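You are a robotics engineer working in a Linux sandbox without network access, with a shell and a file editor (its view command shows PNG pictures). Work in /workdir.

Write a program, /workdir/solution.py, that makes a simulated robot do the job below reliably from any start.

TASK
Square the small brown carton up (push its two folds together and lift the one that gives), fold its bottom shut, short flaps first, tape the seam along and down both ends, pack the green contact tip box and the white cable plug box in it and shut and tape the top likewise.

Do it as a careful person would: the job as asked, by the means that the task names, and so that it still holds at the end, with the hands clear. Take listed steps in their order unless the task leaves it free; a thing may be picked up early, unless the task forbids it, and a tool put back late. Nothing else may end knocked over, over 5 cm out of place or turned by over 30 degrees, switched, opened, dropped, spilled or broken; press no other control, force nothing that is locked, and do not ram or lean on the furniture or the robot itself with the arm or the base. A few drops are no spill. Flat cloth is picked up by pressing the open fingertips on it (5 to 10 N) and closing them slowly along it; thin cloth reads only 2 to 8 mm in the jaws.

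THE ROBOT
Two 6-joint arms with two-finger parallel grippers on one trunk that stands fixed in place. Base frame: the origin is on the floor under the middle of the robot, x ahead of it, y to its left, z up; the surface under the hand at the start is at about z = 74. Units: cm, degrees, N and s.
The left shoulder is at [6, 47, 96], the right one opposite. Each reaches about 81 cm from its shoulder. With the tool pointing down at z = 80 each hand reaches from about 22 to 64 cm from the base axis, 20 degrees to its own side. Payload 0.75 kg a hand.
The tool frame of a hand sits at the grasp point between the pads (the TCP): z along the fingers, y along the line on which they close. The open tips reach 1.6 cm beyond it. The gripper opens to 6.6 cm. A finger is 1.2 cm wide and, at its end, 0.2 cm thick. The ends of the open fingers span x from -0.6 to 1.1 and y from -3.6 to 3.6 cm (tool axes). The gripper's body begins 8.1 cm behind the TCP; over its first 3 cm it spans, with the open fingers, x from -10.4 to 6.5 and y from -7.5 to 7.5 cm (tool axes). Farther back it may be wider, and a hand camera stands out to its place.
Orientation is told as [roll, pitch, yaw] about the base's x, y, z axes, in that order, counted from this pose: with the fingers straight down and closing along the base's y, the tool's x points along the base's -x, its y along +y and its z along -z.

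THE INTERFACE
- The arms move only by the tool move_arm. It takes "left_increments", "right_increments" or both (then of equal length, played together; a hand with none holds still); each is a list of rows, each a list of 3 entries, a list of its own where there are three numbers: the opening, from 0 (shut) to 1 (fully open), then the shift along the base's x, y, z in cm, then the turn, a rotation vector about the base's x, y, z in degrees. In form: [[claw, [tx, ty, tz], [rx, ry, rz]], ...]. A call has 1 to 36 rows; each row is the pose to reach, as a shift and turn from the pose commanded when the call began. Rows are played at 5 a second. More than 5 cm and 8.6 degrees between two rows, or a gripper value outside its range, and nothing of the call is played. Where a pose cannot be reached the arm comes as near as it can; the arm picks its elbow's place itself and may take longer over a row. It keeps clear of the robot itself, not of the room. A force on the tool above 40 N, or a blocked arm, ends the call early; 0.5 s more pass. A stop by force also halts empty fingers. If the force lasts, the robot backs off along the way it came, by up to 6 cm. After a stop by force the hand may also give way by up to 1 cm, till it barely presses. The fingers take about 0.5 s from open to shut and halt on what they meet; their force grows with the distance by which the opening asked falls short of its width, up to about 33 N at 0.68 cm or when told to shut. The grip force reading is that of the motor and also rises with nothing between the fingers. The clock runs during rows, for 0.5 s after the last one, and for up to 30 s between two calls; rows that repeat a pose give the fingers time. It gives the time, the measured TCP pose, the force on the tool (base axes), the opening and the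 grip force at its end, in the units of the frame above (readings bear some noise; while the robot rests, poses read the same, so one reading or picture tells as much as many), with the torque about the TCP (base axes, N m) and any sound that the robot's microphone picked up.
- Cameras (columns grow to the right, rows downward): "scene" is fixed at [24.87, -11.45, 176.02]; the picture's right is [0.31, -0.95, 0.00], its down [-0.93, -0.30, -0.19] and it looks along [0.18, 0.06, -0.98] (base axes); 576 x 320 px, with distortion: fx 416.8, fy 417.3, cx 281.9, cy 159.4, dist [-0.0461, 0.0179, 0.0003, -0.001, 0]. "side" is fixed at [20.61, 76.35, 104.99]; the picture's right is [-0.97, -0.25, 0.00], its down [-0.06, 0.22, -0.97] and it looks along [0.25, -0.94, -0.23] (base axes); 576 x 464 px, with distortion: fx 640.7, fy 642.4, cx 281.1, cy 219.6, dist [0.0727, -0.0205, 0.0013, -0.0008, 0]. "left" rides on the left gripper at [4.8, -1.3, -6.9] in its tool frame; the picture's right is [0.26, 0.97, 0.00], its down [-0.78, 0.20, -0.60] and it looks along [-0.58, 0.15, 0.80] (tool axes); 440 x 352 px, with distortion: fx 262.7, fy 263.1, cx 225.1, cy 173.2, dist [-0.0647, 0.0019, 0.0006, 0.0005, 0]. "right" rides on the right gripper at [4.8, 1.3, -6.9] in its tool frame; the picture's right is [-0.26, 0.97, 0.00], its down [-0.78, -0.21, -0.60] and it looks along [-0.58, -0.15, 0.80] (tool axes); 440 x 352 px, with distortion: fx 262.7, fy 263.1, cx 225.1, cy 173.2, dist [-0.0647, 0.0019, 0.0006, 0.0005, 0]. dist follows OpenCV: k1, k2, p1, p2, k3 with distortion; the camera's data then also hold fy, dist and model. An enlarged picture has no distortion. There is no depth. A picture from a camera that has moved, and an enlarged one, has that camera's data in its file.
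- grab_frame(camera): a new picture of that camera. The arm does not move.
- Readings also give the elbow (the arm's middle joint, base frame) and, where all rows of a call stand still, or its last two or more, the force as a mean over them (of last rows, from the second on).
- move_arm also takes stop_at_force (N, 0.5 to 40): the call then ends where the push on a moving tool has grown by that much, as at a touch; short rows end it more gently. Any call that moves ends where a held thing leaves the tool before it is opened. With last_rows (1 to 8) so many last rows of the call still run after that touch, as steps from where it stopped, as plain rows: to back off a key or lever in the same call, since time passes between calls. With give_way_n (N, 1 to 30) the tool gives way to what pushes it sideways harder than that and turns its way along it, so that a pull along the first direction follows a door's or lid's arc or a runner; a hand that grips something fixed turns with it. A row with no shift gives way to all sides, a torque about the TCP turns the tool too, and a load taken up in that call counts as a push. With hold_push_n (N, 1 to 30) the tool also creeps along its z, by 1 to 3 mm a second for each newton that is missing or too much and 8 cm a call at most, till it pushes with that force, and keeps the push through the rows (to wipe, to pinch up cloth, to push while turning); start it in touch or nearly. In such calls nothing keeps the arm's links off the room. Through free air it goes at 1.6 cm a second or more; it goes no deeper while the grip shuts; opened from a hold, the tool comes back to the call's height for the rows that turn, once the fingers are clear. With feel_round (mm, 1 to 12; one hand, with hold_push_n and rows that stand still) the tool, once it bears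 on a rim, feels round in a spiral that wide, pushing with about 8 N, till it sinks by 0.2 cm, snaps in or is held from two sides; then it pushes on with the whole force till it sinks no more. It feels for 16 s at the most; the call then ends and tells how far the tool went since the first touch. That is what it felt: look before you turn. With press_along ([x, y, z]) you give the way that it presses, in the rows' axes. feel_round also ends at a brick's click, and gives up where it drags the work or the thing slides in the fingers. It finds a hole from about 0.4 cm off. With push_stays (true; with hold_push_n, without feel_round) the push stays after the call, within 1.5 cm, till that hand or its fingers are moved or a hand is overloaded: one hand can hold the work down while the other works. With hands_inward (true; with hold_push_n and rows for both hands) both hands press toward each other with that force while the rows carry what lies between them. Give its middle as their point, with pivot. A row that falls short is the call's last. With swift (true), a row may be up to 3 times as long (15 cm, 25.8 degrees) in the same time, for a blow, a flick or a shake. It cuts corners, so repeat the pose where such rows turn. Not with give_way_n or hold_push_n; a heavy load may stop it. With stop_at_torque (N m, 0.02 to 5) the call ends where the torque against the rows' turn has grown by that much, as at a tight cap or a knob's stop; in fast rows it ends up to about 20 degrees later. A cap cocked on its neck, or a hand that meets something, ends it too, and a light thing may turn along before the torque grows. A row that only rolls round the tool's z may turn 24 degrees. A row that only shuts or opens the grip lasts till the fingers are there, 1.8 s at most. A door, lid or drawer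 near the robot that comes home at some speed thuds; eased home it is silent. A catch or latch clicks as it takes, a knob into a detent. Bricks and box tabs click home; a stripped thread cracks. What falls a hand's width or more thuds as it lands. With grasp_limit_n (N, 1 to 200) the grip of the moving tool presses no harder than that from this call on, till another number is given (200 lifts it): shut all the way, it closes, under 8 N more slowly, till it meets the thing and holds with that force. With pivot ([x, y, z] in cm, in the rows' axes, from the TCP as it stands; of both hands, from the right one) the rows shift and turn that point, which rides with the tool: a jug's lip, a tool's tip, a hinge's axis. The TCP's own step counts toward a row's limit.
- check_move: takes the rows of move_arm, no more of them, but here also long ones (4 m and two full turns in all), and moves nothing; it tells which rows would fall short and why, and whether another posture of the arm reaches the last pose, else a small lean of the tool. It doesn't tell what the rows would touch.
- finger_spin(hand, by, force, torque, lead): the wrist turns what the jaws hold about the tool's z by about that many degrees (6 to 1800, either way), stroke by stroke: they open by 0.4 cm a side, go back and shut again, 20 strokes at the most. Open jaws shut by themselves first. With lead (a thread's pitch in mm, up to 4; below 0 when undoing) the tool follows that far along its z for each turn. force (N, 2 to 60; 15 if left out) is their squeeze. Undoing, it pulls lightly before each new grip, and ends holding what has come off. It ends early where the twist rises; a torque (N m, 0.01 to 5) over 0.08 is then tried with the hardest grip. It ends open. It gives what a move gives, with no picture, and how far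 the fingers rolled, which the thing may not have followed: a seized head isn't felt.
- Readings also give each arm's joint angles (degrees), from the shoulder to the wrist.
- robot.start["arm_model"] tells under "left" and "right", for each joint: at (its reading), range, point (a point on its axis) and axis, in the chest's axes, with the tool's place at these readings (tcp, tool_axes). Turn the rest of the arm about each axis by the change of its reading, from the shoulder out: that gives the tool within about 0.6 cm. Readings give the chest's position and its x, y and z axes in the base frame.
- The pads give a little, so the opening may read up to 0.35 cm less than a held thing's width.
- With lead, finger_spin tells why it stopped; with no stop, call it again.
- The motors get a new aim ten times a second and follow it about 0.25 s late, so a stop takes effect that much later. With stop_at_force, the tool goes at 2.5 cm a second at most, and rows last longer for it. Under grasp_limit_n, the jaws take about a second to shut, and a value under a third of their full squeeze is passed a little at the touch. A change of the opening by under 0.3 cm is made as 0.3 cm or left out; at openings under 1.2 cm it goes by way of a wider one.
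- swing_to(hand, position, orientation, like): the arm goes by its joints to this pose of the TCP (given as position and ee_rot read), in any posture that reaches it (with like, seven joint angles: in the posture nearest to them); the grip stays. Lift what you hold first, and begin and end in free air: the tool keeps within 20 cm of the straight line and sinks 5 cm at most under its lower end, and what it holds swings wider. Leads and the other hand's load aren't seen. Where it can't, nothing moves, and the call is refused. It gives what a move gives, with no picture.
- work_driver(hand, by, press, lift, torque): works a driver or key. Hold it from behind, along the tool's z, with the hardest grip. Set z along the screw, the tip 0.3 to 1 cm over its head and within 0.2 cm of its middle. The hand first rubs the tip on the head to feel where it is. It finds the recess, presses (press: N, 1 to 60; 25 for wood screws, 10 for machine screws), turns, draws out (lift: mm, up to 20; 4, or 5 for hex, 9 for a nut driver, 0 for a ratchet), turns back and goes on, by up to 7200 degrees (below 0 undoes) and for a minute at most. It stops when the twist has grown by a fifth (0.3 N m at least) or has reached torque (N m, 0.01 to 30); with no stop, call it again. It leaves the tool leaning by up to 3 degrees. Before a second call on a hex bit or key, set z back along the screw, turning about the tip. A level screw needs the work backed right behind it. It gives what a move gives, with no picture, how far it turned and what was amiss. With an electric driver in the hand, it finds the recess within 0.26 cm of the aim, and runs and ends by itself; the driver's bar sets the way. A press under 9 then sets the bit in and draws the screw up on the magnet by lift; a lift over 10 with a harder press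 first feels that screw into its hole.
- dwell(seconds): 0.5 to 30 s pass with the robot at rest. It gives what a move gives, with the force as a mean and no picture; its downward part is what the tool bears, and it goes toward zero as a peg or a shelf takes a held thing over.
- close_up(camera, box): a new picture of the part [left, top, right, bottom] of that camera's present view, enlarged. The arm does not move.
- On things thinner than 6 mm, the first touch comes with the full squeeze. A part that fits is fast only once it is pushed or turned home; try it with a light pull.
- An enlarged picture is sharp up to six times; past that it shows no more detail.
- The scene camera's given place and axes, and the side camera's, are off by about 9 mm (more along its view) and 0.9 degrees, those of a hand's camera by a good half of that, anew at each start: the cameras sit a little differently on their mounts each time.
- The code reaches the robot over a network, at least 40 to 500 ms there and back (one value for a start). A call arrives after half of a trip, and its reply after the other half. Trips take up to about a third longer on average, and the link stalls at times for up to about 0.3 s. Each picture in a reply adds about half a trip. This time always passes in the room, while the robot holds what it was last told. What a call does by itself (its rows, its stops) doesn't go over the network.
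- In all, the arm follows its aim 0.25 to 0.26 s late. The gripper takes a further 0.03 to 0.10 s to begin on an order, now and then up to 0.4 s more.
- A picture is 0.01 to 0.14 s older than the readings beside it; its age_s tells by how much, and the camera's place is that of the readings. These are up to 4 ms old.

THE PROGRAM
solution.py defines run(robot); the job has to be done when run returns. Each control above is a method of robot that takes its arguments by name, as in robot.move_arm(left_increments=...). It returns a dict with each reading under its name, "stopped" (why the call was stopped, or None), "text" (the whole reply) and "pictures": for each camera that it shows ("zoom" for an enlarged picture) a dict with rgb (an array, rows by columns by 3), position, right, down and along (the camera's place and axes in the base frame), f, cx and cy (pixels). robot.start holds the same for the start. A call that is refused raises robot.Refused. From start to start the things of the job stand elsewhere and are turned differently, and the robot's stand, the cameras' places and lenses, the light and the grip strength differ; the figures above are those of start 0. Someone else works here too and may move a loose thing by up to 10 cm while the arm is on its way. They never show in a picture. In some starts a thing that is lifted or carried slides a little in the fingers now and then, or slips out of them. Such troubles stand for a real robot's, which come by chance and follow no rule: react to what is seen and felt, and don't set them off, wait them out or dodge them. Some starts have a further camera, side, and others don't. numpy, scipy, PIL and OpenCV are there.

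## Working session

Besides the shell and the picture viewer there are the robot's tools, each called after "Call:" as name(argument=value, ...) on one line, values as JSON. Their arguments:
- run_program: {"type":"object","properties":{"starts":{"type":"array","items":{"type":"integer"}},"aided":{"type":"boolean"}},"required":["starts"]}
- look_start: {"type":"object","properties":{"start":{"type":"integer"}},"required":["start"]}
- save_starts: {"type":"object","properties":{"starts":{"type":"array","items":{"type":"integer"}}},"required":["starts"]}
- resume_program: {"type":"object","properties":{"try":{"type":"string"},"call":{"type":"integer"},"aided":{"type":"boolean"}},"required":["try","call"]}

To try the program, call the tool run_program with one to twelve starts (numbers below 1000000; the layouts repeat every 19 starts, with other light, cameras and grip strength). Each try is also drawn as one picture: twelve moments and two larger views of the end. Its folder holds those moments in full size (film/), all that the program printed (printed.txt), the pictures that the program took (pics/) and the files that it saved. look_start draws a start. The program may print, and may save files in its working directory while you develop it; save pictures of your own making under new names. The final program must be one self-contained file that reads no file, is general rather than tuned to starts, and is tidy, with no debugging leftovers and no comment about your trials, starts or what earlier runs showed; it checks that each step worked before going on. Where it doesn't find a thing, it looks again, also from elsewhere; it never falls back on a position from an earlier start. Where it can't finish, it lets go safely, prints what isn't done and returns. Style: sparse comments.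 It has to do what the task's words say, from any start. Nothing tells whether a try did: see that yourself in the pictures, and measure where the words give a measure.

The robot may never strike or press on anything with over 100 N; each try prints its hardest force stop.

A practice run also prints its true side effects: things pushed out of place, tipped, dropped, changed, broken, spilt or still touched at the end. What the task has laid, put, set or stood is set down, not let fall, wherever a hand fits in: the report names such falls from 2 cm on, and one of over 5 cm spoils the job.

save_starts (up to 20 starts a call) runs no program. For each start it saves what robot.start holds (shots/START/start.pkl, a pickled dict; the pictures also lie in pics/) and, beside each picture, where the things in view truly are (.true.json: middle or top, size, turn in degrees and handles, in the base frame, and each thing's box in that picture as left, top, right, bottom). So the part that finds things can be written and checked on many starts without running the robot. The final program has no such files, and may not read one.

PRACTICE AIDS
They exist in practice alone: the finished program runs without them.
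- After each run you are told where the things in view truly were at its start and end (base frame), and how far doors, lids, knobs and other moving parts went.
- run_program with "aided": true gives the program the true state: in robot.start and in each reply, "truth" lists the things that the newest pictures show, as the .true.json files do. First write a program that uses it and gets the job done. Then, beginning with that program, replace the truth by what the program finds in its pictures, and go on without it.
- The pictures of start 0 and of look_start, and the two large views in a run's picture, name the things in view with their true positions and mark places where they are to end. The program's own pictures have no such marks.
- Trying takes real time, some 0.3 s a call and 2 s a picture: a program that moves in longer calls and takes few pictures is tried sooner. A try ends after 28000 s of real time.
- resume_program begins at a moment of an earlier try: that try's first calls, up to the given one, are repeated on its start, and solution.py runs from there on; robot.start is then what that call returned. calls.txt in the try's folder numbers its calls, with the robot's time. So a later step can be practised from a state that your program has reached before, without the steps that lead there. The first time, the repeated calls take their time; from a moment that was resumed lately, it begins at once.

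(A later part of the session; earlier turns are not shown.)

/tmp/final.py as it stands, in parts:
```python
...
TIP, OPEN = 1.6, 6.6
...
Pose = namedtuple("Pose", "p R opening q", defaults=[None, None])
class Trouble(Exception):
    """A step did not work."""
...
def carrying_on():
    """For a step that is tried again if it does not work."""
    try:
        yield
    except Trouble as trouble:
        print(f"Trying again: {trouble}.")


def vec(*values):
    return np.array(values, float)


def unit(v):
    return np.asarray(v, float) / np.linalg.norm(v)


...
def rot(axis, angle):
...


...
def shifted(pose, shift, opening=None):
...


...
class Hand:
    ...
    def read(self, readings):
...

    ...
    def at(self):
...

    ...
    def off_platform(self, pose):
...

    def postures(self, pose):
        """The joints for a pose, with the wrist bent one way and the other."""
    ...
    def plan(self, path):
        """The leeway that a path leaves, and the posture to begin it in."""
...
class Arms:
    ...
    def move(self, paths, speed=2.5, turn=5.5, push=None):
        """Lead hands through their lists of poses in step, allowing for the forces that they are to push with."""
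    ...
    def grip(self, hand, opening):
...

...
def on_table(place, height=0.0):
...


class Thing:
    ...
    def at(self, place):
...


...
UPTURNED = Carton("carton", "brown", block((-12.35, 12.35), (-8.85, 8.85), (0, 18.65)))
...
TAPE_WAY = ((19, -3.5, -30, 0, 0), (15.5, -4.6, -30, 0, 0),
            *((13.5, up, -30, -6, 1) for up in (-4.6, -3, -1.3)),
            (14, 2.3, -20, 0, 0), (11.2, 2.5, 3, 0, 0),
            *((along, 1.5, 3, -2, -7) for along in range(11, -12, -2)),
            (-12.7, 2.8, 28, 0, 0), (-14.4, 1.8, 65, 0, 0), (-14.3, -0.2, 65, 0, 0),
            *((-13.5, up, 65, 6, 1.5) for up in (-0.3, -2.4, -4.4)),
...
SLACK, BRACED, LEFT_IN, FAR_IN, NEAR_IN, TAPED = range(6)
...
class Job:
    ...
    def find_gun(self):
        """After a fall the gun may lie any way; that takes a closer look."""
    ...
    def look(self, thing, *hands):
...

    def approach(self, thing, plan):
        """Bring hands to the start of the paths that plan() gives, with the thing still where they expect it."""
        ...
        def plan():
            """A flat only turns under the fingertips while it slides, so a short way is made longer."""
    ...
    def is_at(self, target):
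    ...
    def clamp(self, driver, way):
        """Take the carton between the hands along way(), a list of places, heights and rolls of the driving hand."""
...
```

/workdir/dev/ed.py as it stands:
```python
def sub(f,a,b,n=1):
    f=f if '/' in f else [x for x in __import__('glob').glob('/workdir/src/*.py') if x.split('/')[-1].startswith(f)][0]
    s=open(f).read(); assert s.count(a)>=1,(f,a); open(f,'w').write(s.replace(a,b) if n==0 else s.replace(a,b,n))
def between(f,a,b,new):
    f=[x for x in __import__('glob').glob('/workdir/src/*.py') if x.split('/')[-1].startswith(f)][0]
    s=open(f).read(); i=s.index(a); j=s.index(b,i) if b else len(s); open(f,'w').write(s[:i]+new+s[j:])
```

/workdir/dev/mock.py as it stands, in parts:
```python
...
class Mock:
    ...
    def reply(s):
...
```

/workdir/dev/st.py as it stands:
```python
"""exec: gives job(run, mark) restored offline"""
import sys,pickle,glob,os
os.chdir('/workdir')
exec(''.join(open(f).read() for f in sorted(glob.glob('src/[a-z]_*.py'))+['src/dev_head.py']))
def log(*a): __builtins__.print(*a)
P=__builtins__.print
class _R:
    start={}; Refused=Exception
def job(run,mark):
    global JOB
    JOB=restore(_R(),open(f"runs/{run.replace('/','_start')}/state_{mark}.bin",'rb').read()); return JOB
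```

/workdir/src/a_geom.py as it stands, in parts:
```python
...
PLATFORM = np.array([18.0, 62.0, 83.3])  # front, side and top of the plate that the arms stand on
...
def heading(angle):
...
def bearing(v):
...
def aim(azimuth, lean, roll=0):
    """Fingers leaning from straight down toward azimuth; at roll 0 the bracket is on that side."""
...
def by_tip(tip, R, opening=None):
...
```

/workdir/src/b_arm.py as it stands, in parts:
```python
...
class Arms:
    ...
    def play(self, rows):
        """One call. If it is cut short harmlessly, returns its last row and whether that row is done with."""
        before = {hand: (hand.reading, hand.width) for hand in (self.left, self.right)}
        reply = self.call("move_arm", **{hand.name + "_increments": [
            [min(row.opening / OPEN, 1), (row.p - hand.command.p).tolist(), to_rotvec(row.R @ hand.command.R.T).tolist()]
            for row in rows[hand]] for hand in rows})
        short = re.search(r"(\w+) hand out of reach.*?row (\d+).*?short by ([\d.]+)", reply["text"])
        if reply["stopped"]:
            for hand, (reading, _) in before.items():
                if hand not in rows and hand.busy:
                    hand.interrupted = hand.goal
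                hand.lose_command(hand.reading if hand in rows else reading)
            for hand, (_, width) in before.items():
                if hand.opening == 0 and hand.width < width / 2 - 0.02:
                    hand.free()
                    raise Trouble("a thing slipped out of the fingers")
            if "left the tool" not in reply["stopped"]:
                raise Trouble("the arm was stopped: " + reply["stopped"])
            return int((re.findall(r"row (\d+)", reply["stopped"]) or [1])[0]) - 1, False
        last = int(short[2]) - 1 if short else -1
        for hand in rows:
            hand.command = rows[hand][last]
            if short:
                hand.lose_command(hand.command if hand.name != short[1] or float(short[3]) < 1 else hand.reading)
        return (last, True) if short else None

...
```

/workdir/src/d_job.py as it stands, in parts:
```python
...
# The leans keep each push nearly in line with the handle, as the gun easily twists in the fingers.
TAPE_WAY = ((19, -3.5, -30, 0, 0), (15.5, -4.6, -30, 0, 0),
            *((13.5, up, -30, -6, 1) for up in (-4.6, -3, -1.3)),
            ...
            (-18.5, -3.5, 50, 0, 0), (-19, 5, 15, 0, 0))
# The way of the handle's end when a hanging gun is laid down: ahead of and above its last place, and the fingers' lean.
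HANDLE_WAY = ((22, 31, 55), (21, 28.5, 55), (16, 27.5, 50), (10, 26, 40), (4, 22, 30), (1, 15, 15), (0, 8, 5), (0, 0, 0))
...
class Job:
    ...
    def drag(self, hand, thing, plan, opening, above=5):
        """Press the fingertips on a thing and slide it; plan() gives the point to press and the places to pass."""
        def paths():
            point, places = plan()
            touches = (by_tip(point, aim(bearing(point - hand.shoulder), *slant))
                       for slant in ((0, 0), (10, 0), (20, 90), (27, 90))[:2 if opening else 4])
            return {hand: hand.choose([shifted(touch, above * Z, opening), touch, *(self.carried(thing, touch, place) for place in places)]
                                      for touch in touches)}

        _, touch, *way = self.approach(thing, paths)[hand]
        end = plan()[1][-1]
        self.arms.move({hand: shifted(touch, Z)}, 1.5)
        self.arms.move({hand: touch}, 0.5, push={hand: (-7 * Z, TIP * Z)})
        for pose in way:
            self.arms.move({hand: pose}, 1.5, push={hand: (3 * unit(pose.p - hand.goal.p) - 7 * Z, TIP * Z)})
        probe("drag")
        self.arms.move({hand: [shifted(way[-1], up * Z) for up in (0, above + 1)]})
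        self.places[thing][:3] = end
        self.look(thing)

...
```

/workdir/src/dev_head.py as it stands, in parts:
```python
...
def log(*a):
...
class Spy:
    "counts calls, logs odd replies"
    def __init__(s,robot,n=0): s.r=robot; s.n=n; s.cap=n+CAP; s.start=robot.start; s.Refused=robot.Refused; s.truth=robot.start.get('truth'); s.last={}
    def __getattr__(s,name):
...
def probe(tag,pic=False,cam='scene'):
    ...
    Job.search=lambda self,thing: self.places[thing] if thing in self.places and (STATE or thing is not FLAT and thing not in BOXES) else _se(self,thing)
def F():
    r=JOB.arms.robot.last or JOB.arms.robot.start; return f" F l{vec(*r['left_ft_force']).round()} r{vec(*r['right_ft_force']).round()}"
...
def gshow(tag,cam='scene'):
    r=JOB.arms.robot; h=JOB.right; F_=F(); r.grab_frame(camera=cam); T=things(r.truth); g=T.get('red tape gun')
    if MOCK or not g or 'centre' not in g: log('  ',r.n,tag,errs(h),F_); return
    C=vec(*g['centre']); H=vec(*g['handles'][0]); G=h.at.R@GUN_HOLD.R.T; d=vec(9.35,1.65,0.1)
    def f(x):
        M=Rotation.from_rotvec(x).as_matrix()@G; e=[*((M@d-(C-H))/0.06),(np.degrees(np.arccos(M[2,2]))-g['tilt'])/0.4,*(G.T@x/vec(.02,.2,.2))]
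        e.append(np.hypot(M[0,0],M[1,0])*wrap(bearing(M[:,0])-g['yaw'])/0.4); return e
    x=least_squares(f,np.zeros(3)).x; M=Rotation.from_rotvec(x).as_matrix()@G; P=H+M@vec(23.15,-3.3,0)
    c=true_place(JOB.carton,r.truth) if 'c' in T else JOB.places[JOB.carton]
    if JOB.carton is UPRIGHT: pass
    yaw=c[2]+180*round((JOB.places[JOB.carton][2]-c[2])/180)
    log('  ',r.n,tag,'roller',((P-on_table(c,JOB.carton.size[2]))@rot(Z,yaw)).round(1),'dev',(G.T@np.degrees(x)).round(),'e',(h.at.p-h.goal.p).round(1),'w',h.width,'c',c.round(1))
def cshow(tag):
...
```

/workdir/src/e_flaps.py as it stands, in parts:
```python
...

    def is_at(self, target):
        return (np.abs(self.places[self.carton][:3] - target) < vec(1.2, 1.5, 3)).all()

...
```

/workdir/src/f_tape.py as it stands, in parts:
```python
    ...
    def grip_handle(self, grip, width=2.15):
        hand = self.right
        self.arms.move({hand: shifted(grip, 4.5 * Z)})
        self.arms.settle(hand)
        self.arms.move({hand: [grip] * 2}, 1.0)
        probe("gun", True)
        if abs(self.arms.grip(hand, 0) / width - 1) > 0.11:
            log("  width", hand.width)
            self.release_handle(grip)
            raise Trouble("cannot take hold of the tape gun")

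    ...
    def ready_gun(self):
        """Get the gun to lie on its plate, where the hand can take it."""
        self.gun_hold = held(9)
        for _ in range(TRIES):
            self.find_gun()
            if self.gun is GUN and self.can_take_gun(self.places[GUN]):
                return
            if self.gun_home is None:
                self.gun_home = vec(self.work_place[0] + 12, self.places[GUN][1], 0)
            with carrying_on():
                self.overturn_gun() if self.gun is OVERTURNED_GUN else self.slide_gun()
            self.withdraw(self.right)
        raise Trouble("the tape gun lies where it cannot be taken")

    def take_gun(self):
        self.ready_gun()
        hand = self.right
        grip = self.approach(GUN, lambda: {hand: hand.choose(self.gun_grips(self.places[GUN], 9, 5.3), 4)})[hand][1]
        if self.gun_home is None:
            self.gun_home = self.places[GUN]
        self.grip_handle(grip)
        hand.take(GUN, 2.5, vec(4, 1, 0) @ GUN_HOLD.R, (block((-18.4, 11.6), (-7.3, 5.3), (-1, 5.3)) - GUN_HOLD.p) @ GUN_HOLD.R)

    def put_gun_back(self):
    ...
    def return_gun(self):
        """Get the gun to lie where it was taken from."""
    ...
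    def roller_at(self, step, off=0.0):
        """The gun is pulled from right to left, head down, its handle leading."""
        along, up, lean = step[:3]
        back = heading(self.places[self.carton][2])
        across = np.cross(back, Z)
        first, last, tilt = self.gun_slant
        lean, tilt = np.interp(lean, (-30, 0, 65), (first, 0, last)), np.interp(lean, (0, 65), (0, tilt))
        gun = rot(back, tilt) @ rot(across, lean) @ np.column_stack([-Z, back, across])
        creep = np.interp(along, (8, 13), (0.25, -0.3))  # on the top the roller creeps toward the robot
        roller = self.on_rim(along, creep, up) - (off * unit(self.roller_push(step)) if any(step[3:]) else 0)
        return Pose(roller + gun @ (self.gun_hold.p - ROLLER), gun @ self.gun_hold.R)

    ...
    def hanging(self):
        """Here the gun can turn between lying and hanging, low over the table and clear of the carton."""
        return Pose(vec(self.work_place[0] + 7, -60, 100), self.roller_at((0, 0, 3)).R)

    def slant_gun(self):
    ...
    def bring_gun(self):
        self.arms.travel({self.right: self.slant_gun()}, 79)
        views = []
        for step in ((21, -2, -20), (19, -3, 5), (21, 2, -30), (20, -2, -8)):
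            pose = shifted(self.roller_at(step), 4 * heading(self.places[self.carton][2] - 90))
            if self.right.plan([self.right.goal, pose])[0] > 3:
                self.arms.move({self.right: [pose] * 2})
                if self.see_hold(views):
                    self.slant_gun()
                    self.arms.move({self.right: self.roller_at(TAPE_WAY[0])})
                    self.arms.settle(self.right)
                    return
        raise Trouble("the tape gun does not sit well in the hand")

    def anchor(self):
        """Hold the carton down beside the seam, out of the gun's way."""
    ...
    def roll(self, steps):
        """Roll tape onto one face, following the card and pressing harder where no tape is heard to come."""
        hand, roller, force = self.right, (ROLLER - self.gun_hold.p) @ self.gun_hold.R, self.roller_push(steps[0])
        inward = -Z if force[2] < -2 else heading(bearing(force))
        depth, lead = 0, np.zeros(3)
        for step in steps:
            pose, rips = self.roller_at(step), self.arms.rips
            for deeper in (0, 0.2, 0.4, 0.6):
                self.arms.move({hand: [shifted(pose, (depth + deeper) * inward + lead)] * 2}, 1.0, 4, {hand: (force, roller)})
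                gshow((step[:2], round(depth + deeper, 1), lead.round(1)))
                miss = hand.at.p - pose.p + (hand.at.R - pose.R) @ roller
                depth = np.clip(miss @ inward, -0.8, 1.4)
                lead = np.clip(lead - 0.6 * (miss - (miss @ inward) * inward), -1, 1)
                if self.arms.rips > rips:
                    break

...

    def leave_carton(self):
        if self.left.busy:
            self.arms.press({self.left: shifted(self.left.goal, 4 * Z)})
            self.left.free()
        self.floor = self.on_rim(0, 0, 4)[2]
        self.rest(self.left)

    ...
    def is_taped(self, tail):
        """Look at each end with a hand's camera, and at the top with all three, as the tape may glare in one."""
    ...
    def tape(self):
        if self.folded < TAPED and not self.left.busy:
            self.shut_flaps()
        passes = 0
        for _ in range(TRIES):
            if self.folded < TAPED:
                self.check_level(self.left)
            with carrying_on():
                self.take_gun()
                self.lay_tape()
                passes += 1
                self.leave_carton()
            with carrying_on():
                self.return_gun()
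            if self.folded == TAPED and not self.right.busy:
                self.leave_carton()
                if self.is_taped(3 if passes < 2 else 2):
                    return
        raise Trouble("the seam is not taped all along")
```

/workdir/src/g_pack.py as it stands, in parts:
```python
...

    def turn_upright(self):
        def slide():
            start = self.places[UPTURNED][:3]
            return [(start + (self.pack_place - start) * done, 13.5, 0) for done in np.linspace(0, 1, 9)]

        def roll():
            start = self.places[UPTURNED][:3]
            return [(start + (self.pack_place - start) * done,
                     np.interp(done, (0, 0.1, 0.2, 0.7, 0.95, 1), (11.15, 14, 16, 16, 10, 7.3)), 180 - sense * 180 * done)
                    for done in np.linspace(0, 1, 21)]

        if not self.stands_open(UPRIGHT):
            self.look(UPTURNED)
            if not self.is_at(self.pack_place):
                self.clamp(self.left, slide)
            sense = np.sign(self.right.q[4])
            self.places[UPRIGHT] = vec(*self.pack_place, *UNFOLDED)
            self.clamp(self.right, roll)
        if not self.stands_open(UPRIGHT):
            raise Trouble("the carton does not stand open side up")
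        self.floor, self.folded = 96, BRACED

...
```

```bash
cd /workdir && cat > /tmp/e.py <<'E'
exec(open('/workdir/dev/ed.py').read())
between('d_','TAPE_WAY = (','# The way of the handle','''TAPE_WAY = ((19, -3.5, -30, 0, 0), (15.5, -4.1, -30, 0, 0),
            *((13.5, up, -30, -6, 1) for up in (-4.1, -2.4, -0.7)),
            (14, 2.8, -20, 0, 0), (10.8, 3, 3, 0, 0),
            *((along, 1.5, 3, -2, -7) for along in np.linspace(10.4, -10.8, 11)),
            (-12.7, 2.8, 28, 0, 0), (-14.4, 1.8, 65, 0, 0), (-14.3, -0.1, 65, 0, 0),
            *((-13.5, up, 65, 6, 1.5) for up in (-0.1, -1.9, -3.7)),
            (-18.5, -3, 50, 0, 0), (-19, 5, 15, 0, 0))
''')
sub('f_','''        creep = np.interp(along, (8, 13), (0.25, -0.3))  # on the top the roller creeps toward the robot
''','''        creep = np.interp(along, (-13, -11, 2, 13), (0.9, 0.7, 0.6, -0.25))  # on the top the roller creeps toward the robot
''')
sub('f_','''        return Pose(vec(self.work_place[0] + 7, -60, 100), self.roller_at((0, 0, 3)).R)
''','''        turn = rot(Z, self.tape_place[2] - self.places[self.carton][2])
        return Pose(vec(self.work_place[0] + 7, -60, 100), turn @ self.roller_at((0, 0, 3)).R)
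''')
sub('f_','''                    self.arms.move({self.right: self.roller_at(TAPE_WAY[0])})
''','''                    self.arms.move({self.right: self.roller_at(TAPE_WAY[0])})
                    self.arms.move({self.right: [self.roller_at(TAPE_WAY[1])] * 2}, 1.0)
                    gshow(TAPE_WAY[0][:2])
''')
between('f_','        depth, lead = 0, np.zeros(3)','    def leave_carton','''        depth, lead, laid = 0, np.zeros(3), 0
        for step in steps:
            pose, rips = self.roller_at(step), self.arms.rips
            for deeper in (0, 0.2, 0.4):
                if hand.width < self.handle_width - 0.12:
                    raise Trouble("the tape gun has slid in the fingers")
                self.arms.move({hand: [shifted(pose, (depth + deeper) * inward + lead)] * 2}, 1.0, 4, {hand: (force, roller)})
                gshow((round(step[0], 1), step[1], round(depth + deeper, 1), lead.round(1)))
                miss = hand.at.p - pose.p + (hand.at.R - pose.R) @ roller
                if miss @ inward > 2.1 or np.linalg.norm(miss) > 3.5:
                    raise Trouble("the roller has left the seam")
                depth = np.clip(miss @ inward, -0.8, 1.1)
                lead = np.clip(lead - 0.6 * (miss - (miss @ inward) * inward), -1, 1)
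                if self.arms.rips > rips:
                    laid += 1
                    break
            if inward[2] and laid > 1:
                self.folded = TAPED

    def lay_tape(self):
        """Pass along the seam. The left hand makes way once the tape holds the flaps."""
        self.look(self.carton)
        in_the_way = self.left.busy
        if not in_the_way:
            self.anchor()
        self.bring_gun()
        gshow(TAPE_WAY[1][:2])
        passed = list(TAPE_WAY[:2])
        try:
            for (left_half, *push), steps in groupby(TAPE_WAY[2:], lambda step: (step[0] < 4, *step[3:])):
                steps = list(steps)
                if left_half and in_the_way:
                    if self.folded < TAPED:
                        raise Trouble("no tape is heard to come off the roll")
                    self.anchor()
                    in_the_way = False
                passed += steps
                if any(push):
                    self.roll(steps)
                else:
                    self.arms.move({self.right: [*map(self.roller_at, steps)]}, 1.0, 4)
                    gshow(steps[-1][:2])
        except Trouble:
            here = min(range(len(passed)), key=lambda i: np.linalg.norm(self.roller_at(passed[i]).p - self.right.at.p))
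            self.arms.move({self.right: [self.roller_at(step, 3) for step in passed[here::-1]]}, 1.5)
            raise

''')
sub('f_','''        if abs(self.arms.grip(hand, 0) / width - 1) > 0.11:
''','''        self.handle_width = self.arms.grip(hand, 0)
        if abs(self.handle_width / width - 1) > 0.11:
''')
sub('f_','''                with carrying_on():
                    self.put_gun_back()
            self.find_gun()
''','''                with carrying_on():
                    self.put_gun_back()
                if self.right.busy:
                    continue
            self.find_gun()
''')
between('f_','            with carrying_on():\n                self.return_gun()','        raise Trouble("the seam is not','''            with carrying_on():
                self.return_gun()
            if self.right.busy:
                break
            if self.folded == TAPED:
                self.leave_carton()
                if self.is_taped(3 if passes < 2 else 2):
                    return
            self.look(self.carton)
            if not self.is_at(self.tape_place, 2):
                if self.folded < TAPED:
                    break
                self.slide_carton(self.tape_place)
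''')
sub('e_','''    def is_at(self, target):
        return (np.abs(self.places[self.carton][:3] - target) < vec(1.2, 1.5, 3)).all()''','''    def is_at(self, target, ease=1):
        return (np.abs(self.places[self.carton][:3] - target) < ease * vec(1.2, 1.5, 3)).all()''')
sub('g_','''    def turn_upright(self):
        def slide():
            start = self.places[UPTURNED][:3]
            return [(start + (self.pack_place - start) * done, 13.5, 0) for done in np.linspace(0, 1, 9)]

''','''    def slide_carton(self, target):
        def way():
            start = self.places[self.carton][:3]
            return [(start + (target - start) * done, 13.5 if self.carton is UPTURNED else 7.3, 0) for done in np.linspace(0, 1, 9)]

        self.clamp(self.left, way)

    def turn_upright(self):
''')
sub('g_','self.clamp(self.left, slide)','self.slide_carton(self.pack_place)')
sub('b_','''                if hand not in rows and hand.busy:
''','''                if hand.busy and (hand not in rows or f"({hand.name} hand" not in reply["stopped"]):
''')
sub('dev_','''    def __init__(s,robot,n=0)''','''    def __init__(s,robot,n=0)''') if 0 else None
s=open('/workdir/src/dev_head.py').read()
s=s.replace("""'w',h.width,'c',c.round(1))""","""'w',h.width,'c',c.round(1),'lag',(h.command.p-h.reading.p).round(1))""")
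s=s.replace("def F():","""_play=Arms.play
def _play2(self,rows):
    try: return _play(self,rows)
    finally:
        t=self.robot.last.get('stopped') or ''
        if 'blocked' in t or 'force' in t:
            i=int((re.findall(r'row (\\d+)',t) or [1])[0])-1
            for h in rows: log('  stoplag',h.name,i,len(rows[h]),rows[h][min(i,len(rows[h])-1)].p-h.reading.p,h.at.p,h.motors.round())
Arms.play=_play2
def F():""",1)
open('/workdir/src/dev_head.py','w').write(s)
E
python3 /tmp/e.py; grep -h "stopped in" runs/09[4-9]*/log.txt runs/100*/log.txt | sed 's/.*stopped in row [0-9]* //; s/[0-9.]* N/N/' | cut -c1-80 | sort | uniq -c; sed -n '/def tape(self)/,$p' src/f_tape.py
```

```text
     14 (left hand): the force on the tool passed its limit at N (the readings are from 
      4 (left hand): the held thing left the tool; the commanded pose is now the measure
      5 (right hand): the arm was blocked; the commanded pose is now the measured one
      3 (right hand): the arm was blocked; the commanded pose is now the measured one ta
     20 (right hand): the force on the tool passed its limit at N (the readings are from
     77 (right hand): the held thing left the tool; the commanded pose is now the measur
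    def tape(self):
        if self.folded < TAPED and not self.left.busy:
            self.shut_flaps()
        passes = 0
        for _ in range(TRIES):
            if self.folded < TAPED:
                self.check_level(self.left)
            with carrying_on():
                self.take_gun()
                self.lay_tape()
                passes += 1
                self.leave_carton()
            with carrying_on():
                self.return_gun()
            if self.right.busy:
                break
            if self.folded == TAPED:
                self.leave_carton()
                if self.is_taped(3 if passes < 2 else 2):
                    return
            self.look(self.carton)
            if not self.is_at(self.tape_place, 2):
                if self.folded < TAPED:
                    break
                self.slide_carton(self.tape_place)
        raise Trouble("the seam is not taped all along")
```

```bash
cd /workdir && sed -n '/MARK survey/,/MARK square_up/p' runs/100_start35/log.txt | sed -e 's/the commanded pose is now the measured one//; s/(the readings are from.*//' | cut -c1-190 | head -70
```

```text
MARK survey 47
  lay 19.67 [ 44.   -13.09 -90.  ] [ 39. -15. -68.] [ 39.    -3.11 -80.  ]
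  see 49 green 1 [30.9  4.3 15. ] [ 0.1 -0.2  0. ]
   54 gripped 4.95 l[ 0.19  0.59 -0.21] r[ 0.15 -0.16 -0.  ] 
  see 60 green 1 [ 53.8  15.8 -60.2] [ 0.1 -0.  -0.2]
  see 62 white 1 [47.9  3.9 53.9] [ 0.2 -0.1 -1.1]
   65 drag l[0.08 0.05 0.06] r[ 0.24 -0.17 -0.07] 
  see 67 white 1 [44.3  8.  55.2] [ 0.4 -0.1 -0.8]
  see 69 white 1 [44.3  8.2 56.4] [0.4 0.1 0.4]
   74 gripped 5.45 l[0.12 0.05 0.27] r[ 0.24 -0.17 -0.07] 
  see 80 white 1 [  27.3   14.8 -123.8] [0.2 0.  0.2]
MARK clear_boxes 82
  see 84 flat  2 [ 33.9 -22.6 -85.9   2.3] [ 0.1 -0.  -0.9]
  see 87 flat  2 [ 33.9 -22.6 -85.9   2.4] [ 0.1 -0.  -0.9]
  >> 89 stopped in row 2 (right hand): the force on the tool passed its limit at 43 N 
  RETRY the arm was stopped: stopped in row 2 (right hand): the force on the tool passed its limit at 43 N 
  see 97 flat  2 [ 33.9 -22.7 -86.1   1.9] [ 0.2 -0.1 -1.1]
  see 100 flat  2 [ 33.9 -22.7 -86.    2.1] [ 0.2 -0.1 -1. ]
  >> 102 stopped in row 2 (right hand): the force on the tool passed its limit at 41 N 
  RETRY the arm was stopped: stopped in row 2 (right hand): the force on the tool passed its limit at 41 N 
  see 110 flat  2 [ 33.9 -22.7 -86.2   1.8] [ 0.2 -0.1 -0.2]
  see 113 flat  2 [ 33.9 -22.7 -86.1   2. ] [ 0.2 -0.1 -0.1]
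  >> 115 stopped in row 2 (right hand): the force on the tool passed its limit at 40 N 
  RETRY the arm was stopped: stopped in row 2 (right hand): the force on the tool passed its limit at 40 N 
  see 123 flat  2 [ 33.9 -22.7 -86.2   1.9] [ 0.2 -0.  -0.2]
  see 126 flat  2 [ 33.9 -22.7 -86.2   2.2] [ 0.2  0.  -0.2]
   130 drag l[-0.05 -0.03 -0.15] r[0.39 0.08 0.42] 
  see 132 flat  1 None near [ 44. -13. -90.   2.] 
  see 136 flat  2 None near [ 34. -29. -86.  88.] 
  see 136 flat  2 None near [ 34. -24. -86.  65.] 
  see 136 flat  2 None near [ 34. -20. -86.  40.] 
  see 136 flat  2 [ 33.4 -23.5 -85.7  -1.8] [-0.4 -0.9  0.3]
  see 139 flat  2 [ 33.9 -22.7 -86.1   2. ] [ 0.1 -0.1 -0.1]
   143 drag l[-0.08 -0.11 -0.27] r[0.36 0.12 0.54] 
  see 145 flat  1 [ 33.9 -22.7 -86.2   2. ] [ 0.1 -0.1 -0.2]
  see 148 flat  2 [ 33.9 -22.7 -86.1   2.1] [ 0.1 -0.1 -0.1]
   152 drag l[-0.08 -0.11 -0.27] r[0.38 0.1  0.5 ] 
  see 154 flat  1 None near [ 44. -13. -90.   2.] 
  see 158 flat  2 None near [ 34. -29. -86.  88.] 
  see 158 flat  2 None near [ 34. -24. -86.  65.] 
  see 158 flat  2 None near [ 34. -20. -86.  40.] 
  see 158 flat  2 [ 34.4 -23.7 -86.1  -4.9] [ 0.6 -1.1 -0.1]
  see 161 flat  2 [ 33.9 -22.7 -86.1   2.1] [ 0.1 -0.1 -0.1]
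   165 drag l[-0.06 -0.1  -0.31] r[0.33 0.17 0.46] 
  see 167 flat  1 [ 41.7 -22.4 -89.7   5.5] [ 7.9  0.2 -3.7]
  see 170 flat  2 None near [ 42. -22. -90.   5.] 
  see 174 flat  2 None near [ 34. -29. -86.  88.] 
  see 174 flat  2 None near [ 34. -24. -86.  65.] 
  see 174 flat  2 None near [ 34. -20. -86.  40.] 
  see 174 flat  2 [ 34.3 -23.7 -86.   -4.3] [ 0.5 -1.1 -0. ]
  see 177 flat  2 [ 33.9 -22.7 -86.2   1.8] [ 0.1 -0.1 -0.2]
   181 drag l[-0.04 -0.09 -0.34] r[0.31 0.15 0.46] 
  see 183 flat  1 [ 33.9 -22.7 -86.3   2. ] [ 0.1 -0.1 -0.3]
  see 186 flat  2 [ 33.9 -22.7 -86.2   2.3] [ 0.1 -0.1 -0.2]
   190 drag l[-0.04 -0.09 -0.34] r[0.31 0.15 0.38] 
  see 192 flat  1 None near [ 44. -13. -90.   2.] 
  see 196 flat  2 None near [ 34. -29. -86.  88.] 
  see 196 flat  2 None near [ 34. -24. -86.  65.] 
  see 196 flat  2 None near [ 34. -20. -86.  40.] 
  see 196 flat  2 [ 34.3 -23.7 -85.9  -4.1] [ 0.5 -1.1  0.1]
  RETRY cannot slide the flat carton into place attempt>square_up>break_open>slide_flat
  >> 197 right hand out of reach, approached as far as the arm can: row 6 (row 6: the arm can't take that pose from this posture; short by 0.8 cm and 1.0 degrees)
  see 203 flat  2 [ 33.9 -22.7 -86.2   2. ] [ 0.1 -0.1 -0.2]
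  see 206 flat  2 [ 33.9 -22.7 -86.1   2.1] [ 0.1 -0.1 -0.1]
   210 drag l[-0.21 -0.06 -0.01] r[ 0.13 -0.15  0.3 ] 
  see 212 flat  1 [ 44.5 -13.  -90.1   2.6] [ 0.2 -0.1 -0.1]
  see 216 flat  3 [ 44.5 -13.  -89.9   2.1] [ 0.2 -0.1  0.1]
   224 2  F l[ 0. 10.  9.] r[ -0. -12.  -3.] l[ 0.13 -0.38  0.01] r[-0.01  0.15 -0.34] W2.0 c:[44.1, -12.0, 74.2] y-89.0 t0
   226 8  F l[-1. 12. 10.] r[  0. -12.  -4.] l[ 0.27 -0.33  0.06] r[ 0.09  0.15 -0.24] W2.0 c:[44.2, -12.0, 74.8] y-89.0 t3
   228 18  F l[-0. 12. 11.] r[  0. -13.  -3.] l[ 0.35 -0.26  0.06] r[ 0.14 -0.11 -0.23] W2.0 c:[44.2, -11.8, 75.6] y-89.0 t7
```

```bash
cd /workdir && cat dev/pics.py; ls runs/100_start35/pics | sed -n '25,50p' | tr '\n' ' '; sed -n '85,92p;126,131p' runs/100_start35/calls.txt; grep -n ">> 89\|>> 102" runs/100_start35/log.txt | cut -c1-400
```

```text
#!/usr/bin/env python3
"""pics.py RUN/s:n ... : montage by call numbers from several tries; C=cols S=scale"""
import sys,glob,os
sys.path.insert(0,'/workdir/dev'); from mont import mont
def pic(run,n):
    d='/workdir/runs/'+run.replace('/','_start')
    calls=[l for l in open(d+'/calls.txt')]
    pics=sorted((f for f in glob.glob(d+'/pics/*.png') if not os.path.basename(f).startswith('000')),key=lambda f:int(os.path.basename(f).split('_')[0]))
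    shots=[int(l.split()[0].rstrip(':')) for l in calls if 'grab_frame' in l or 'close_up' in l]
    shots=shots[len(shots)-len(pics):] if len(shots)>len(pics) else shots
    return pics[min(range(len(shots)),key=lambda i:abs(shots[i]-int(n)))]
if __name__=='__main__':
    mont([pic(*a.split(':')) for a in sys.argv[1:]],'/workdir/m1.png',int(os.environ.get('C',3)),float(os.environ.get('S',.7)))
013_zoom.json 013_zoom.png 017_left.json 017_left.png 020_left.json 020_left.png 022_left.json 022_left.png 025_left.json 025_left.png 027_left.json 027_left.png 031_left.json 031_left.png 036_right.json 036_right.png 038_right.json 038_right.png 041_right.json 041_right.png 044_right.json 044_right.png 047_right.json 047_right.png 049_right.json 049_right.png 85 186.5 s move_arm
86 186.7 s grab_frame
87 187.2 s close_up
88 188.7 s move_arm
89 190.7 s move_arm
90 193.0 s move_arm
91 195.4 s move_arm
92 200.8 s move_arm
126 261.8 s close_up
127 263.5 s move_arm
128 264.6 s move_arm
129 266.9 s move_arm
130 268.6 s move_arm
131 270.2 s move_arm
25:  >> 89 stopped in row 2 (right hand): the force on the tool passed its limit at 43 N (the readings are from after the stop); the commanded pose is now the measured one
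29:  >> 102 stopped in row 2 (right hand): the force on the tool passed its limit at 41 N (the readings are from after the stop); the commanded pose is now the measured one
```

```bash
cd /workdir && C=2 S=1 python3 dev/pics.py 100/35:86 100/35:87 100/35:205 100/35:206; cat > /tmp/a.py <<'E'
exec(open('/workdir/dev/st.py').read())
j=job('100/35','clear_boxes'); h=j.right
pt=on_table((33.9,-22.6),1.1)+9.5*heading(-86)
touch=by_tip(pt,aim(bearing(pt-h.shoulder),0,0))
for p in (shifted(touch,4*Z),touch):
    P(p.p,h.postures(p),h.off_platform(p),h.plan([p]))
P(PLATFORM,h.offsets)
E
python3 /tmp/a.py; grep -n "PLATFORM" src/a_geom.py
```

```text
[ 34.56 -32.08  80.7 ] [array([ 27.59,  13.89, 126.18,   0.  ,  39.93,  -0.  ]), array([  27.59,   13.89,  126.18, -180.  ,  -39.93, -180.  ])] 10.802007496216135 (25, array([ 27.59,  13.89, 126.18,   0.  ,  39.93,  -0.  ]))
[ 34.56 -32.08  76.7 ] [array([ 27.59,  20.58, 126.92,   0.  ,  32.5 ,  -0.  ]), array([  27.59,   20.58,  126.92, -180.  ,  -32.5 , -180.  ])] 10.802007496216135 (25, array([ 27.59,  20.58, 126.92,   0.  ,  32.5 ,  -0.  ]))
[18.  62.  83.3] [-1.64 -0.43  0.2   3.04  0.51  0.55]
20:PLATFORM = np.array([18.0, 62.0, 83.3])  # front, side and top of the plate that the arms stand on
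```

View /workdir/m1.png

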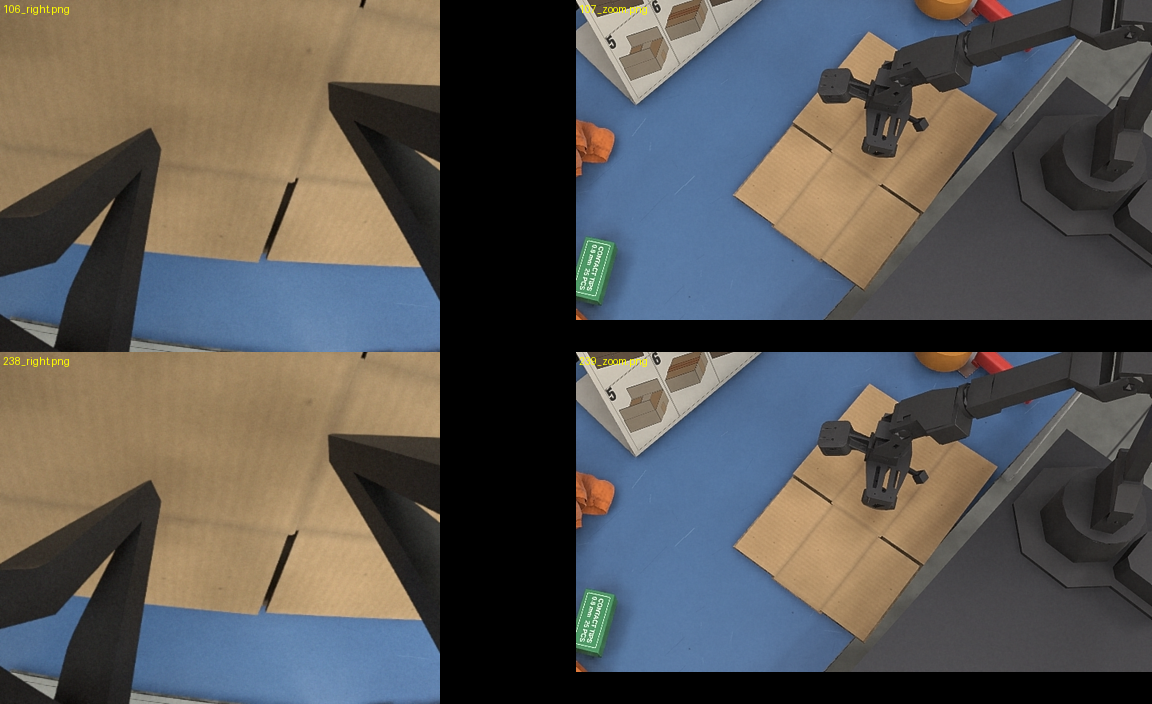

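```bash
cd /workdir && for f in runs/09[5-9]*/log.txt runs/100*/log.txt; do grep -A1 ">>.*force on the tool" $f | grep -v "^--" | sed -e 's/(the readings are from after the stop); the commanded pose is now the measured one//; s/RETRY the arm was stopped: stopped in row [0-9]* (.* hand): the force on the tool passed its limit at//' | grep -v ">>" | sed "s|^|${f:5:12} |" | cut -c1-150; done; echo; for f in runs/09[6-9]*/log.txt runs/100*/log.txt; do echo -n "${f:5:12}: "; sed -n '/MARK clear_boxes/,/MARK square_up/p' $f | grep -B1 -A1 " drag " | grep -v "^--" | sed -e 's/  see [0-9]* flat  . //; s/ *[0-9]* drag l\[[^]]*\] r/e/' -e 's/\] \[[^]]*\] *$/]/' | tr -s ' ' | tr '\n' ' ' | cut -c1-260; echo; done | grep e
```

```text
095_start13/ FAILED the arm was stopped: stopped in row 3 (right hand): the force on the tool passed its limit at 40 N  @ square_up>bend_over>raise_wa
095_start2/l FAILED the arm was stopped: stopped in row 3 (right hand): the force on the tool passed its limit at 40 N  @ square_up>bend_over>raise_wa
095_start4/l    40 N (the readings are from after the stop) (hand on the other arm); the commanded pose is now the measured one tape>lay_tape>anchor>_
096_start0/l    40 N  attempt>square_up>bend_over>raise_walls>squeeze>press>move>play
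096_start0/l    44 N  attempt>square_up>bend_over>press>move>play
096_start6/l    42 N  attempt>shut_flaps>crease_long_flaps>pinch_long_flap>pinch>approach>_travel2>travel>move>play
096_start6/l    40 N  attempt>shut_flaps>fold_long_flaps>move>play
096_start6/l    40 N  attempt>shut_flaps>fold_long_flaps>move>play
096_start6/l    40 N  attempt>shut_flaps>fold_long_flaps>move>play
096_start6/l    40 N  attempt>shut_flaps>fold_long_flaps>move>play
096_start6/l FAILED the arm was stopped: stopped in row 15 (left hand): the force on the tool passed its limit at 40 N  @ attempt>shut_flaps>fold_long
097_start15/    40 N  attempt>square_up>bend_over>raise_walls>squeeze>press>move>play
100_start22/    40 N  return_gun>put_gun_back>_travel2>travel>move>play
100_start23/    43 N  attempt>square_up>break_open>slide_flat>drag>move>play
100_start35/    43 N  attempt>square_up>break_open>slide_flat>drag>move>play
100_start35/    41 N  attempt>square_up>break_open>slide_flat>drag>move>play
100_start35/    40 N  attempt>square_up>break_open>slide_flat>drag>move>play

096_start0/l: [ 46.2 -7.4 -90.1 2.4] e[-0.12 0.3 0.15]  [ 44. -12. -88.5 2.4] [ 44.4 -5.6 -85.7 22.5] e[-0.07 0.17 0.15]  [ 44.1 -11.7 -89.2 2.6] [ 44.4 -8.2 -88.9 13.5] e[-0.02 0.2 0.15]  [ 44.3 -11.9 -89.6 2.5] 
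096_start11/: [ 36.2 -7.4 -84.3 2.5] e[0.03 0.53 0.29]  [ 44.3 -12. -89.8 2.2] 
096_start13/: [ 49.3 -30.2 -82.1 1.8] e[ 0.52 -0.3 0.28]  [ 44.7 -13.3 -88.6 2.3] 
096_start2/l: [ 45.5 -26.9 -94.6 2. ] e[ 0.29 -0.32 0.03]  [ 44.9 -13.2 -90.7 2.2] 
096_start3/l: [ 54.3 -16.7 -91. 1.6] e[ 0.22 -0.44 -0.02]  [ 49.4 -8.7 -91.7 1.2] 
096_start4/l: [ 41.9 -27.2 -103.2 1.9] e[ 0.26 -0.27 0.28]  [ 45. -13.3 -92.3 2.3] 
096_start5/l: [ 50.7 -15.9 -89.6 2.4] e[ 0.33 -0.08 0.19]  [ 44.1 -12.3 -89.3 2.7] 
096_start6/l: [ 53.1 -16.6 -105.2 2.3] e[ 0.1 -0.43 0.18]  [ 45.5 -14. -98.8 2.5] [ 45.5 -14. -98.8 2.6] e[0.06 0.04 0.18]  [ 44.6 -12.7 -93.8 2.5] 
096_start7/l: [ 42.4 -13.1 -75.1 2.1] e[-0.15 -0.03 0.12]  [ 43.5 -5.7 -84.8 1.9] [ 43.5 -5.6 -84.8 2.4] e[-0.46 0.16 0.12]  [ 44.1 -6. -88.4 1.8] 
096_start9/l: [ 47.3 -13.6 -78.5 2. ] e[ 0.16 -0.13 0.14]  [ 43.8 -13.1 -84.1 2.3] [ 43.8 -13.1 -84.2 1.9] e[-0.09 0.12 0.1 ]  [ 43.8 -12.5 -87.6 2.1] 
097_start1/l: [ 48.7 -8.9 -72.3 1.9] e[-0.24 0.23 -0. ]  [ 48.2 -8.4 -84.5 1.6] [ 48.2 -8.5 -84.5 1.7] e[-0.27 0.17 0.04]  [ 48.2 -8.1 -88.3 1.6] 
097_start10/: [ 49.1 -15.3 -102.8 2.6] e[0.11 0.02 0.2 ]  [ 44.8 -13.1 -92.8 2.3] 
097_start12/: [ 40.1 -21. -73.2 1.8] e[ 0.08 -0.03 0.1 ]  [ 44.3 -13.1 -86.9 3.4] 
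097_start14/: [ 49.3 -18.8 -80.8 2. ] e[ 0.25 -0.31 0.06]  [ 44.3 -13.2 -86.7 2.2] 
097_start15/: [ 45.3 -26.9 -91.4 1.7] e[ 0.24 -0.34 0.14]  [ 44.9 -13.3 -91.2 2.3] 
097_start16/: [ 33.9 -22.8 -85.8 2.4] e[-0.03 -0.32 -0.12]  [ 44.3 -13.1 -89.1 2.5] 
097_start17/: [ 49.8 -23.5 -84.8 2.2] e[ 0.41 -0.41 0.22]  [ 44.2 -13.4 -87.5 1.6] 
097_start18/: [ 46. -22.5 -97.8 2.2] e[ 0.39 -0.22 0.23]  [ 44.7 -13.3 -91.5 2.2] 
097_start5/l: [ 50.7 -15.9 -89.6 1.7] e[ 0.37 -0.11 0.18]  [ 44.4 -12.3 -90.2 2.4] 
097_start8/l: [ 48.7 -17.2 -89.7 2.1] e[ 0.33 -0.23 0.22]  [ 44.3 -13.1 -90.1 2.9] 
097_start9/l: [ 47.1 -13.5 -78.5 2.3] e[ 0.11 -0.14 0.17]  [ 43.8 -13.1 -84.3 2.2] [ 43.8 -13.1 -84.4 1.7] e[-0.1 0.19 0.17]  [ 43.7 -12.4 -87.8 2.1] 
100_start21/: [ 45.5 -27. -94.6 2. ] e[ 0.36 -0.44 0.08]  [ 44.7 -13.2 -90.5 2.3]  
100_start22/: [ 54.3 -16.9 -90.9 1.8] e[ 0.41 -0.41 0.09]  [ 49.5 -8.6 -90. 1.8] 
100_start23/: [ 42.1 -26.8 -103.2 1.9] e[ 0.21 -0.13 0.27]  [ 44.9 -13.1 -91.8 2.7] 
100_start24/: [ 50.6 -16. -89.6 1.7] e[ 0.36 -0.33 0.2 ]  [ 44.6 -12.4 -90.1 1.8] 
100_start25/: [ 53. -16.6 -105.2 2.5] e[ 0.14 -0.2 0.08]  [ 45.4 -13.6 -98.7 2.2] [ 45.4 -13.6 -98.7 2.1] e[-0.1 0.12 0.04]  [ 44.5 -12.7 -93.4 2.1] 
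100_start27/: [ 48.5 -17.1 -89.7 2.1] e[ 0.45 -0.19 0.15]  [ 44.9 -13.1 -89.6 2. ] 
100_start29/: [ 49.2 -15.4 -102.8 2.3] e[-0.07 0.05 0.14]  [ 44.7 -13. -93.7 2.5] 
100_start31/: [ 40.2 -21.1 -73.2 2.2]  e[-0.03 -0.01 0.12]  [ 44. -12.9 -86.9 3.9]  
100_start32/: [ 49.4 -30.2 -81.9 1.9] e[ 0.52 -0.22 0.17]  [ 44.6 -13.4 -89. 2.1] 
100_start34/: [ 45.2 -26.7 -91. 1.9] e[ 0.42 -0.29 0.26]  [ 44.8 -13. -90.6 1.7] 
100_start35/: [ 33.9 -22.7 -86.2 2.2] e[0.39 0.08 0.42]  None near [ 44. -13. -90. 2.]  [ 33.9 -22.7 -86.1 2. ] e[0.36 0.12 0.54]  [ 33.9 -22.7 -86.2 2. ] [ 33.9 -22.7 -86.1 2.1] e[0.38 0.1 0.5 ]  None near [ 44. -13. -90. 2.]  [ 33.9 -22.7 -86.1 2.1] e[0.33 0.17 0.46]  [ 4
100_start37/: [ 45.9 -22.8 -97.9 1.9] e[ 0.2 -0.42 0.11]  [ 44.5 -13.2 -91.7 2.4] 
```

```bash
cd /workdir && cat > /tmp/e.py <<'E'
exec(open('/workdir/dev/ed.py').read())
between('d_','        _, touch, *way = self.approach(thing, paths)','        probe("drag")','''        def weight(pose):
            """The arm is much stiffer close to its shoulder, so there it gets less to press with."""
            return -np.interp(np.linalg.norm((pose.p - hand.shoulder)[:2]), (32, 52), (2.5, 7)) * Z

        _, touch, *way = self.approach(thing, paths)[hand]
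        end = plan()[1][-1]
        self.arms.move({hand: shifted(touch, Z)}, 1.5)
        self.arms.move({hand: touch}, 0.5, push={hand: (weight(touch), TIP * Z)})
        probe("touch" + F())
        for pose in way:
            self.arms.move({hand: pose}, 1.5, push={hand: (3 * unit(pose.p - hand.goal.p) + weight(pose), TIP * Z)})
''')
sub('d_','probe("drag")','probe("drag" + F())')
E
python3 /tmp/e.py; for s in 21 32; do echo == $s; sed -n '/MARK turn_upright/,/MARK shut_flapsT/p' runs/100_start$s/log.txt | sed -e 's/the commanded pose is now the measured one//; s/(the readings are from.*//' | grep -n -B7 -A7 "RETRY\|thud" | cut -c1-210 | head -48; done
```

```text
== 21
9-   507 down F l[-7. 10. 10.] r[ 1. -0.  1.] l[ 0.04  0.18 -0.18] r[-0.32  0.24  0.07] W89.0 backB:90 c:[31.4, -5.1, 79.3] y100.0 t90 frontB:90 leftB:90 long kitting board:[59.5, 8.0, 45.1] y-90.0 t0 rightB:90
10-   510 out F l[-0. -1. -3.] r[ 2. -1.  0.] l[ 0.22 -0.   -1.17] r[-0.35  0.22  0.1 ] W89.0 backB:90 c:[31.4, -5.1, 79.3] y100.0 t90 frontB:90 leftB:90 rightB:90
11-{'name': 'green contact tip box', 'centre': [43.4, -2.9, 76.5], 'size': [10.0, 5.0, 3.5], 'yaw': 105.0, 'tilt': 0, 'foot_top_z': [74.7, 78.2]}
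12-  see 512 carto 1 [ 39.6  -3.7 -80.5  -1.    0.    0.    0.    0. ] [-0.4 -0.1 -0.5]
13-  inside white cable plug box 0
14-  see 515 white 1 [56.4 17.8 53.1] [-0.2 -0.7 -0.9]
15-   520 gripped 4.44 l[-0.1  -0.18  0.31] r[-0.4   0.24  0.08] 
16:  RETRY the left hand cannot reach [ 39.  -1. 100.] attempt>pack>pack_box>approach>_travel2>travel
17-  see 526 white 1 None near [56. 18. 53.] 
18-  see 527 white 2 [56.6 17.7 52.7] [ 0.  -0.4 -1.3]
19-  see 532 carto 1 [ 39.6  -3.8 -80.5  -0.7   0.    0.    0.    0. ] [-0.4 -0.3 -0.5]
20-  inside green contact tip box 54.71
21-  see 534 carto 1 [ 39.5  -3.7 -80.6  -1.    0.    0.    0.    0. ] [-0.4 -0.1 -0.6]
22-  inside white cable plug box 0
23-  see 537 white 1 [56.3 17.5 52.9] [-0.3 -0.6 -1.1]
== 32
5-  see 486 green 2 None near [ 32.  13. -60.] 
6-  see 489 green 2 [ 31.2  14.1 -60.1] [-0.2 -0.1 -0.1]
7-  see 491 green 1 None near [ 31.  14. -60.] 
8-  see 492 green 2 [ 31.2  14.1 -60.2] [-0.2 -0.1 -0.2]
9-   496 gripped 0 l[ 0.86 -1.36  3.  ] r[-0.5   0.43 -0.1 ] 
10-  see 500 green 1 None near [ 31.  14. -60.] 
11-  see 501 green 2 [ 31.2  14.1 -60.7] [-0.2 -0.1 -0.7]
12:  >> 506 heard: thud
13-   506 gripped 4.95 l[-0.2   0.43 -0.7 ] r[-0.52  0.44 -0.07] 
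14-  see 510 carto 2 None near [ 39.  -3. -81.  -0.   0.   0.   0.   0.] 
15-  see 513 carto 2 None near [ 71.   7. -91.  -0.   0.   0.   0.   0.] 
16-  see 522 carto 2 None near [ 48.  -6. -91.  -0.   0.   0.   0.   0.] 
17-  see 523 carto 2 [ 42.8  -2.4 -63.2  -0.3   0.    0.    0.    0. ] [ 0.  -0.3 -0.2]
18-  see 526 carto 2 None near [ 43.  -2. -63.  -0.   0.   0.   0.   0.] 
19-  see 529 carto 2 [ 40.3  -2.9 -48.   11.1   0.    0.    0.    0. ] [-2.5 -0.8 15. ]
--
53-  see 618 carto 2 None near [ 44. -67. -22.  -0.   0.   0.  62.   0.] 
54-  see 621 carto 2 [ 42.9  -2.5 -63.3  -1.4   0.    0.   62.    0. ] [-0.2 -0.1 -0.3]
55-  see 626 carto 2 None near [ 43.  -3. -63.  -1.   0.   0.  62.   0.] 
56-  see 631 carto 2 None near [ 40.   1. -58.  -1.   0.   0.  62.   0.] 
57-  see 632 carto 2 None near [ 40.   1. -58.  -1.   0.   0.  62.   0.] 
58-  see 641 carto 2 None near [ 38.  -7. -78.  -1.   0.   0.  62.   0.] 
59-  see 642 carto 2 None near [ 38.  -7. -78.  -1.   0.   0.  62.   0.] 
60:  RETRY cannot find the carton attempt>shut_flaps>crease_long_flaps>pinch_long_flap>pinch>approach>find>search
61-  see 647 carto 1 [ 42.7  -2.5 -62.9  -0.7   0.    0.   62.    0. ] [-0.3 -0.   0.1]
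62-  see 652 carto 2 None near [ 43.  -3. -63.  -1.   0.   0.  62.   0.] 
63-  see 657 carto 2 None near [ 40.   1. -58.  -1.   0.   0.  62.   0.] 
64-  see 658 carto 2 None near [ 40.   1. -58.  -1.   0.   0.  62.   0.] 
65-  see 667 carto 2 [ 42.8  -2.6 -62.9  -1.5   0.    0.   62.    0. ] [-0.3 -0.1  0.1]
66-  see 672 carto 2 [ 42.7  -2.5 -62.9  -0.9   0.    0.   62.    0. ] [-0.4 -0.1  0.1]
67-   676 pinched 0.26 l[ 0.02  0.02 -0.06] r[0.18 0.24 0.14] W89.1 backB:90 c:[35.2, -6.4, 79.2] y117.0 t90 frontB:90 leftB:90 rightB:90 rightT:61
```

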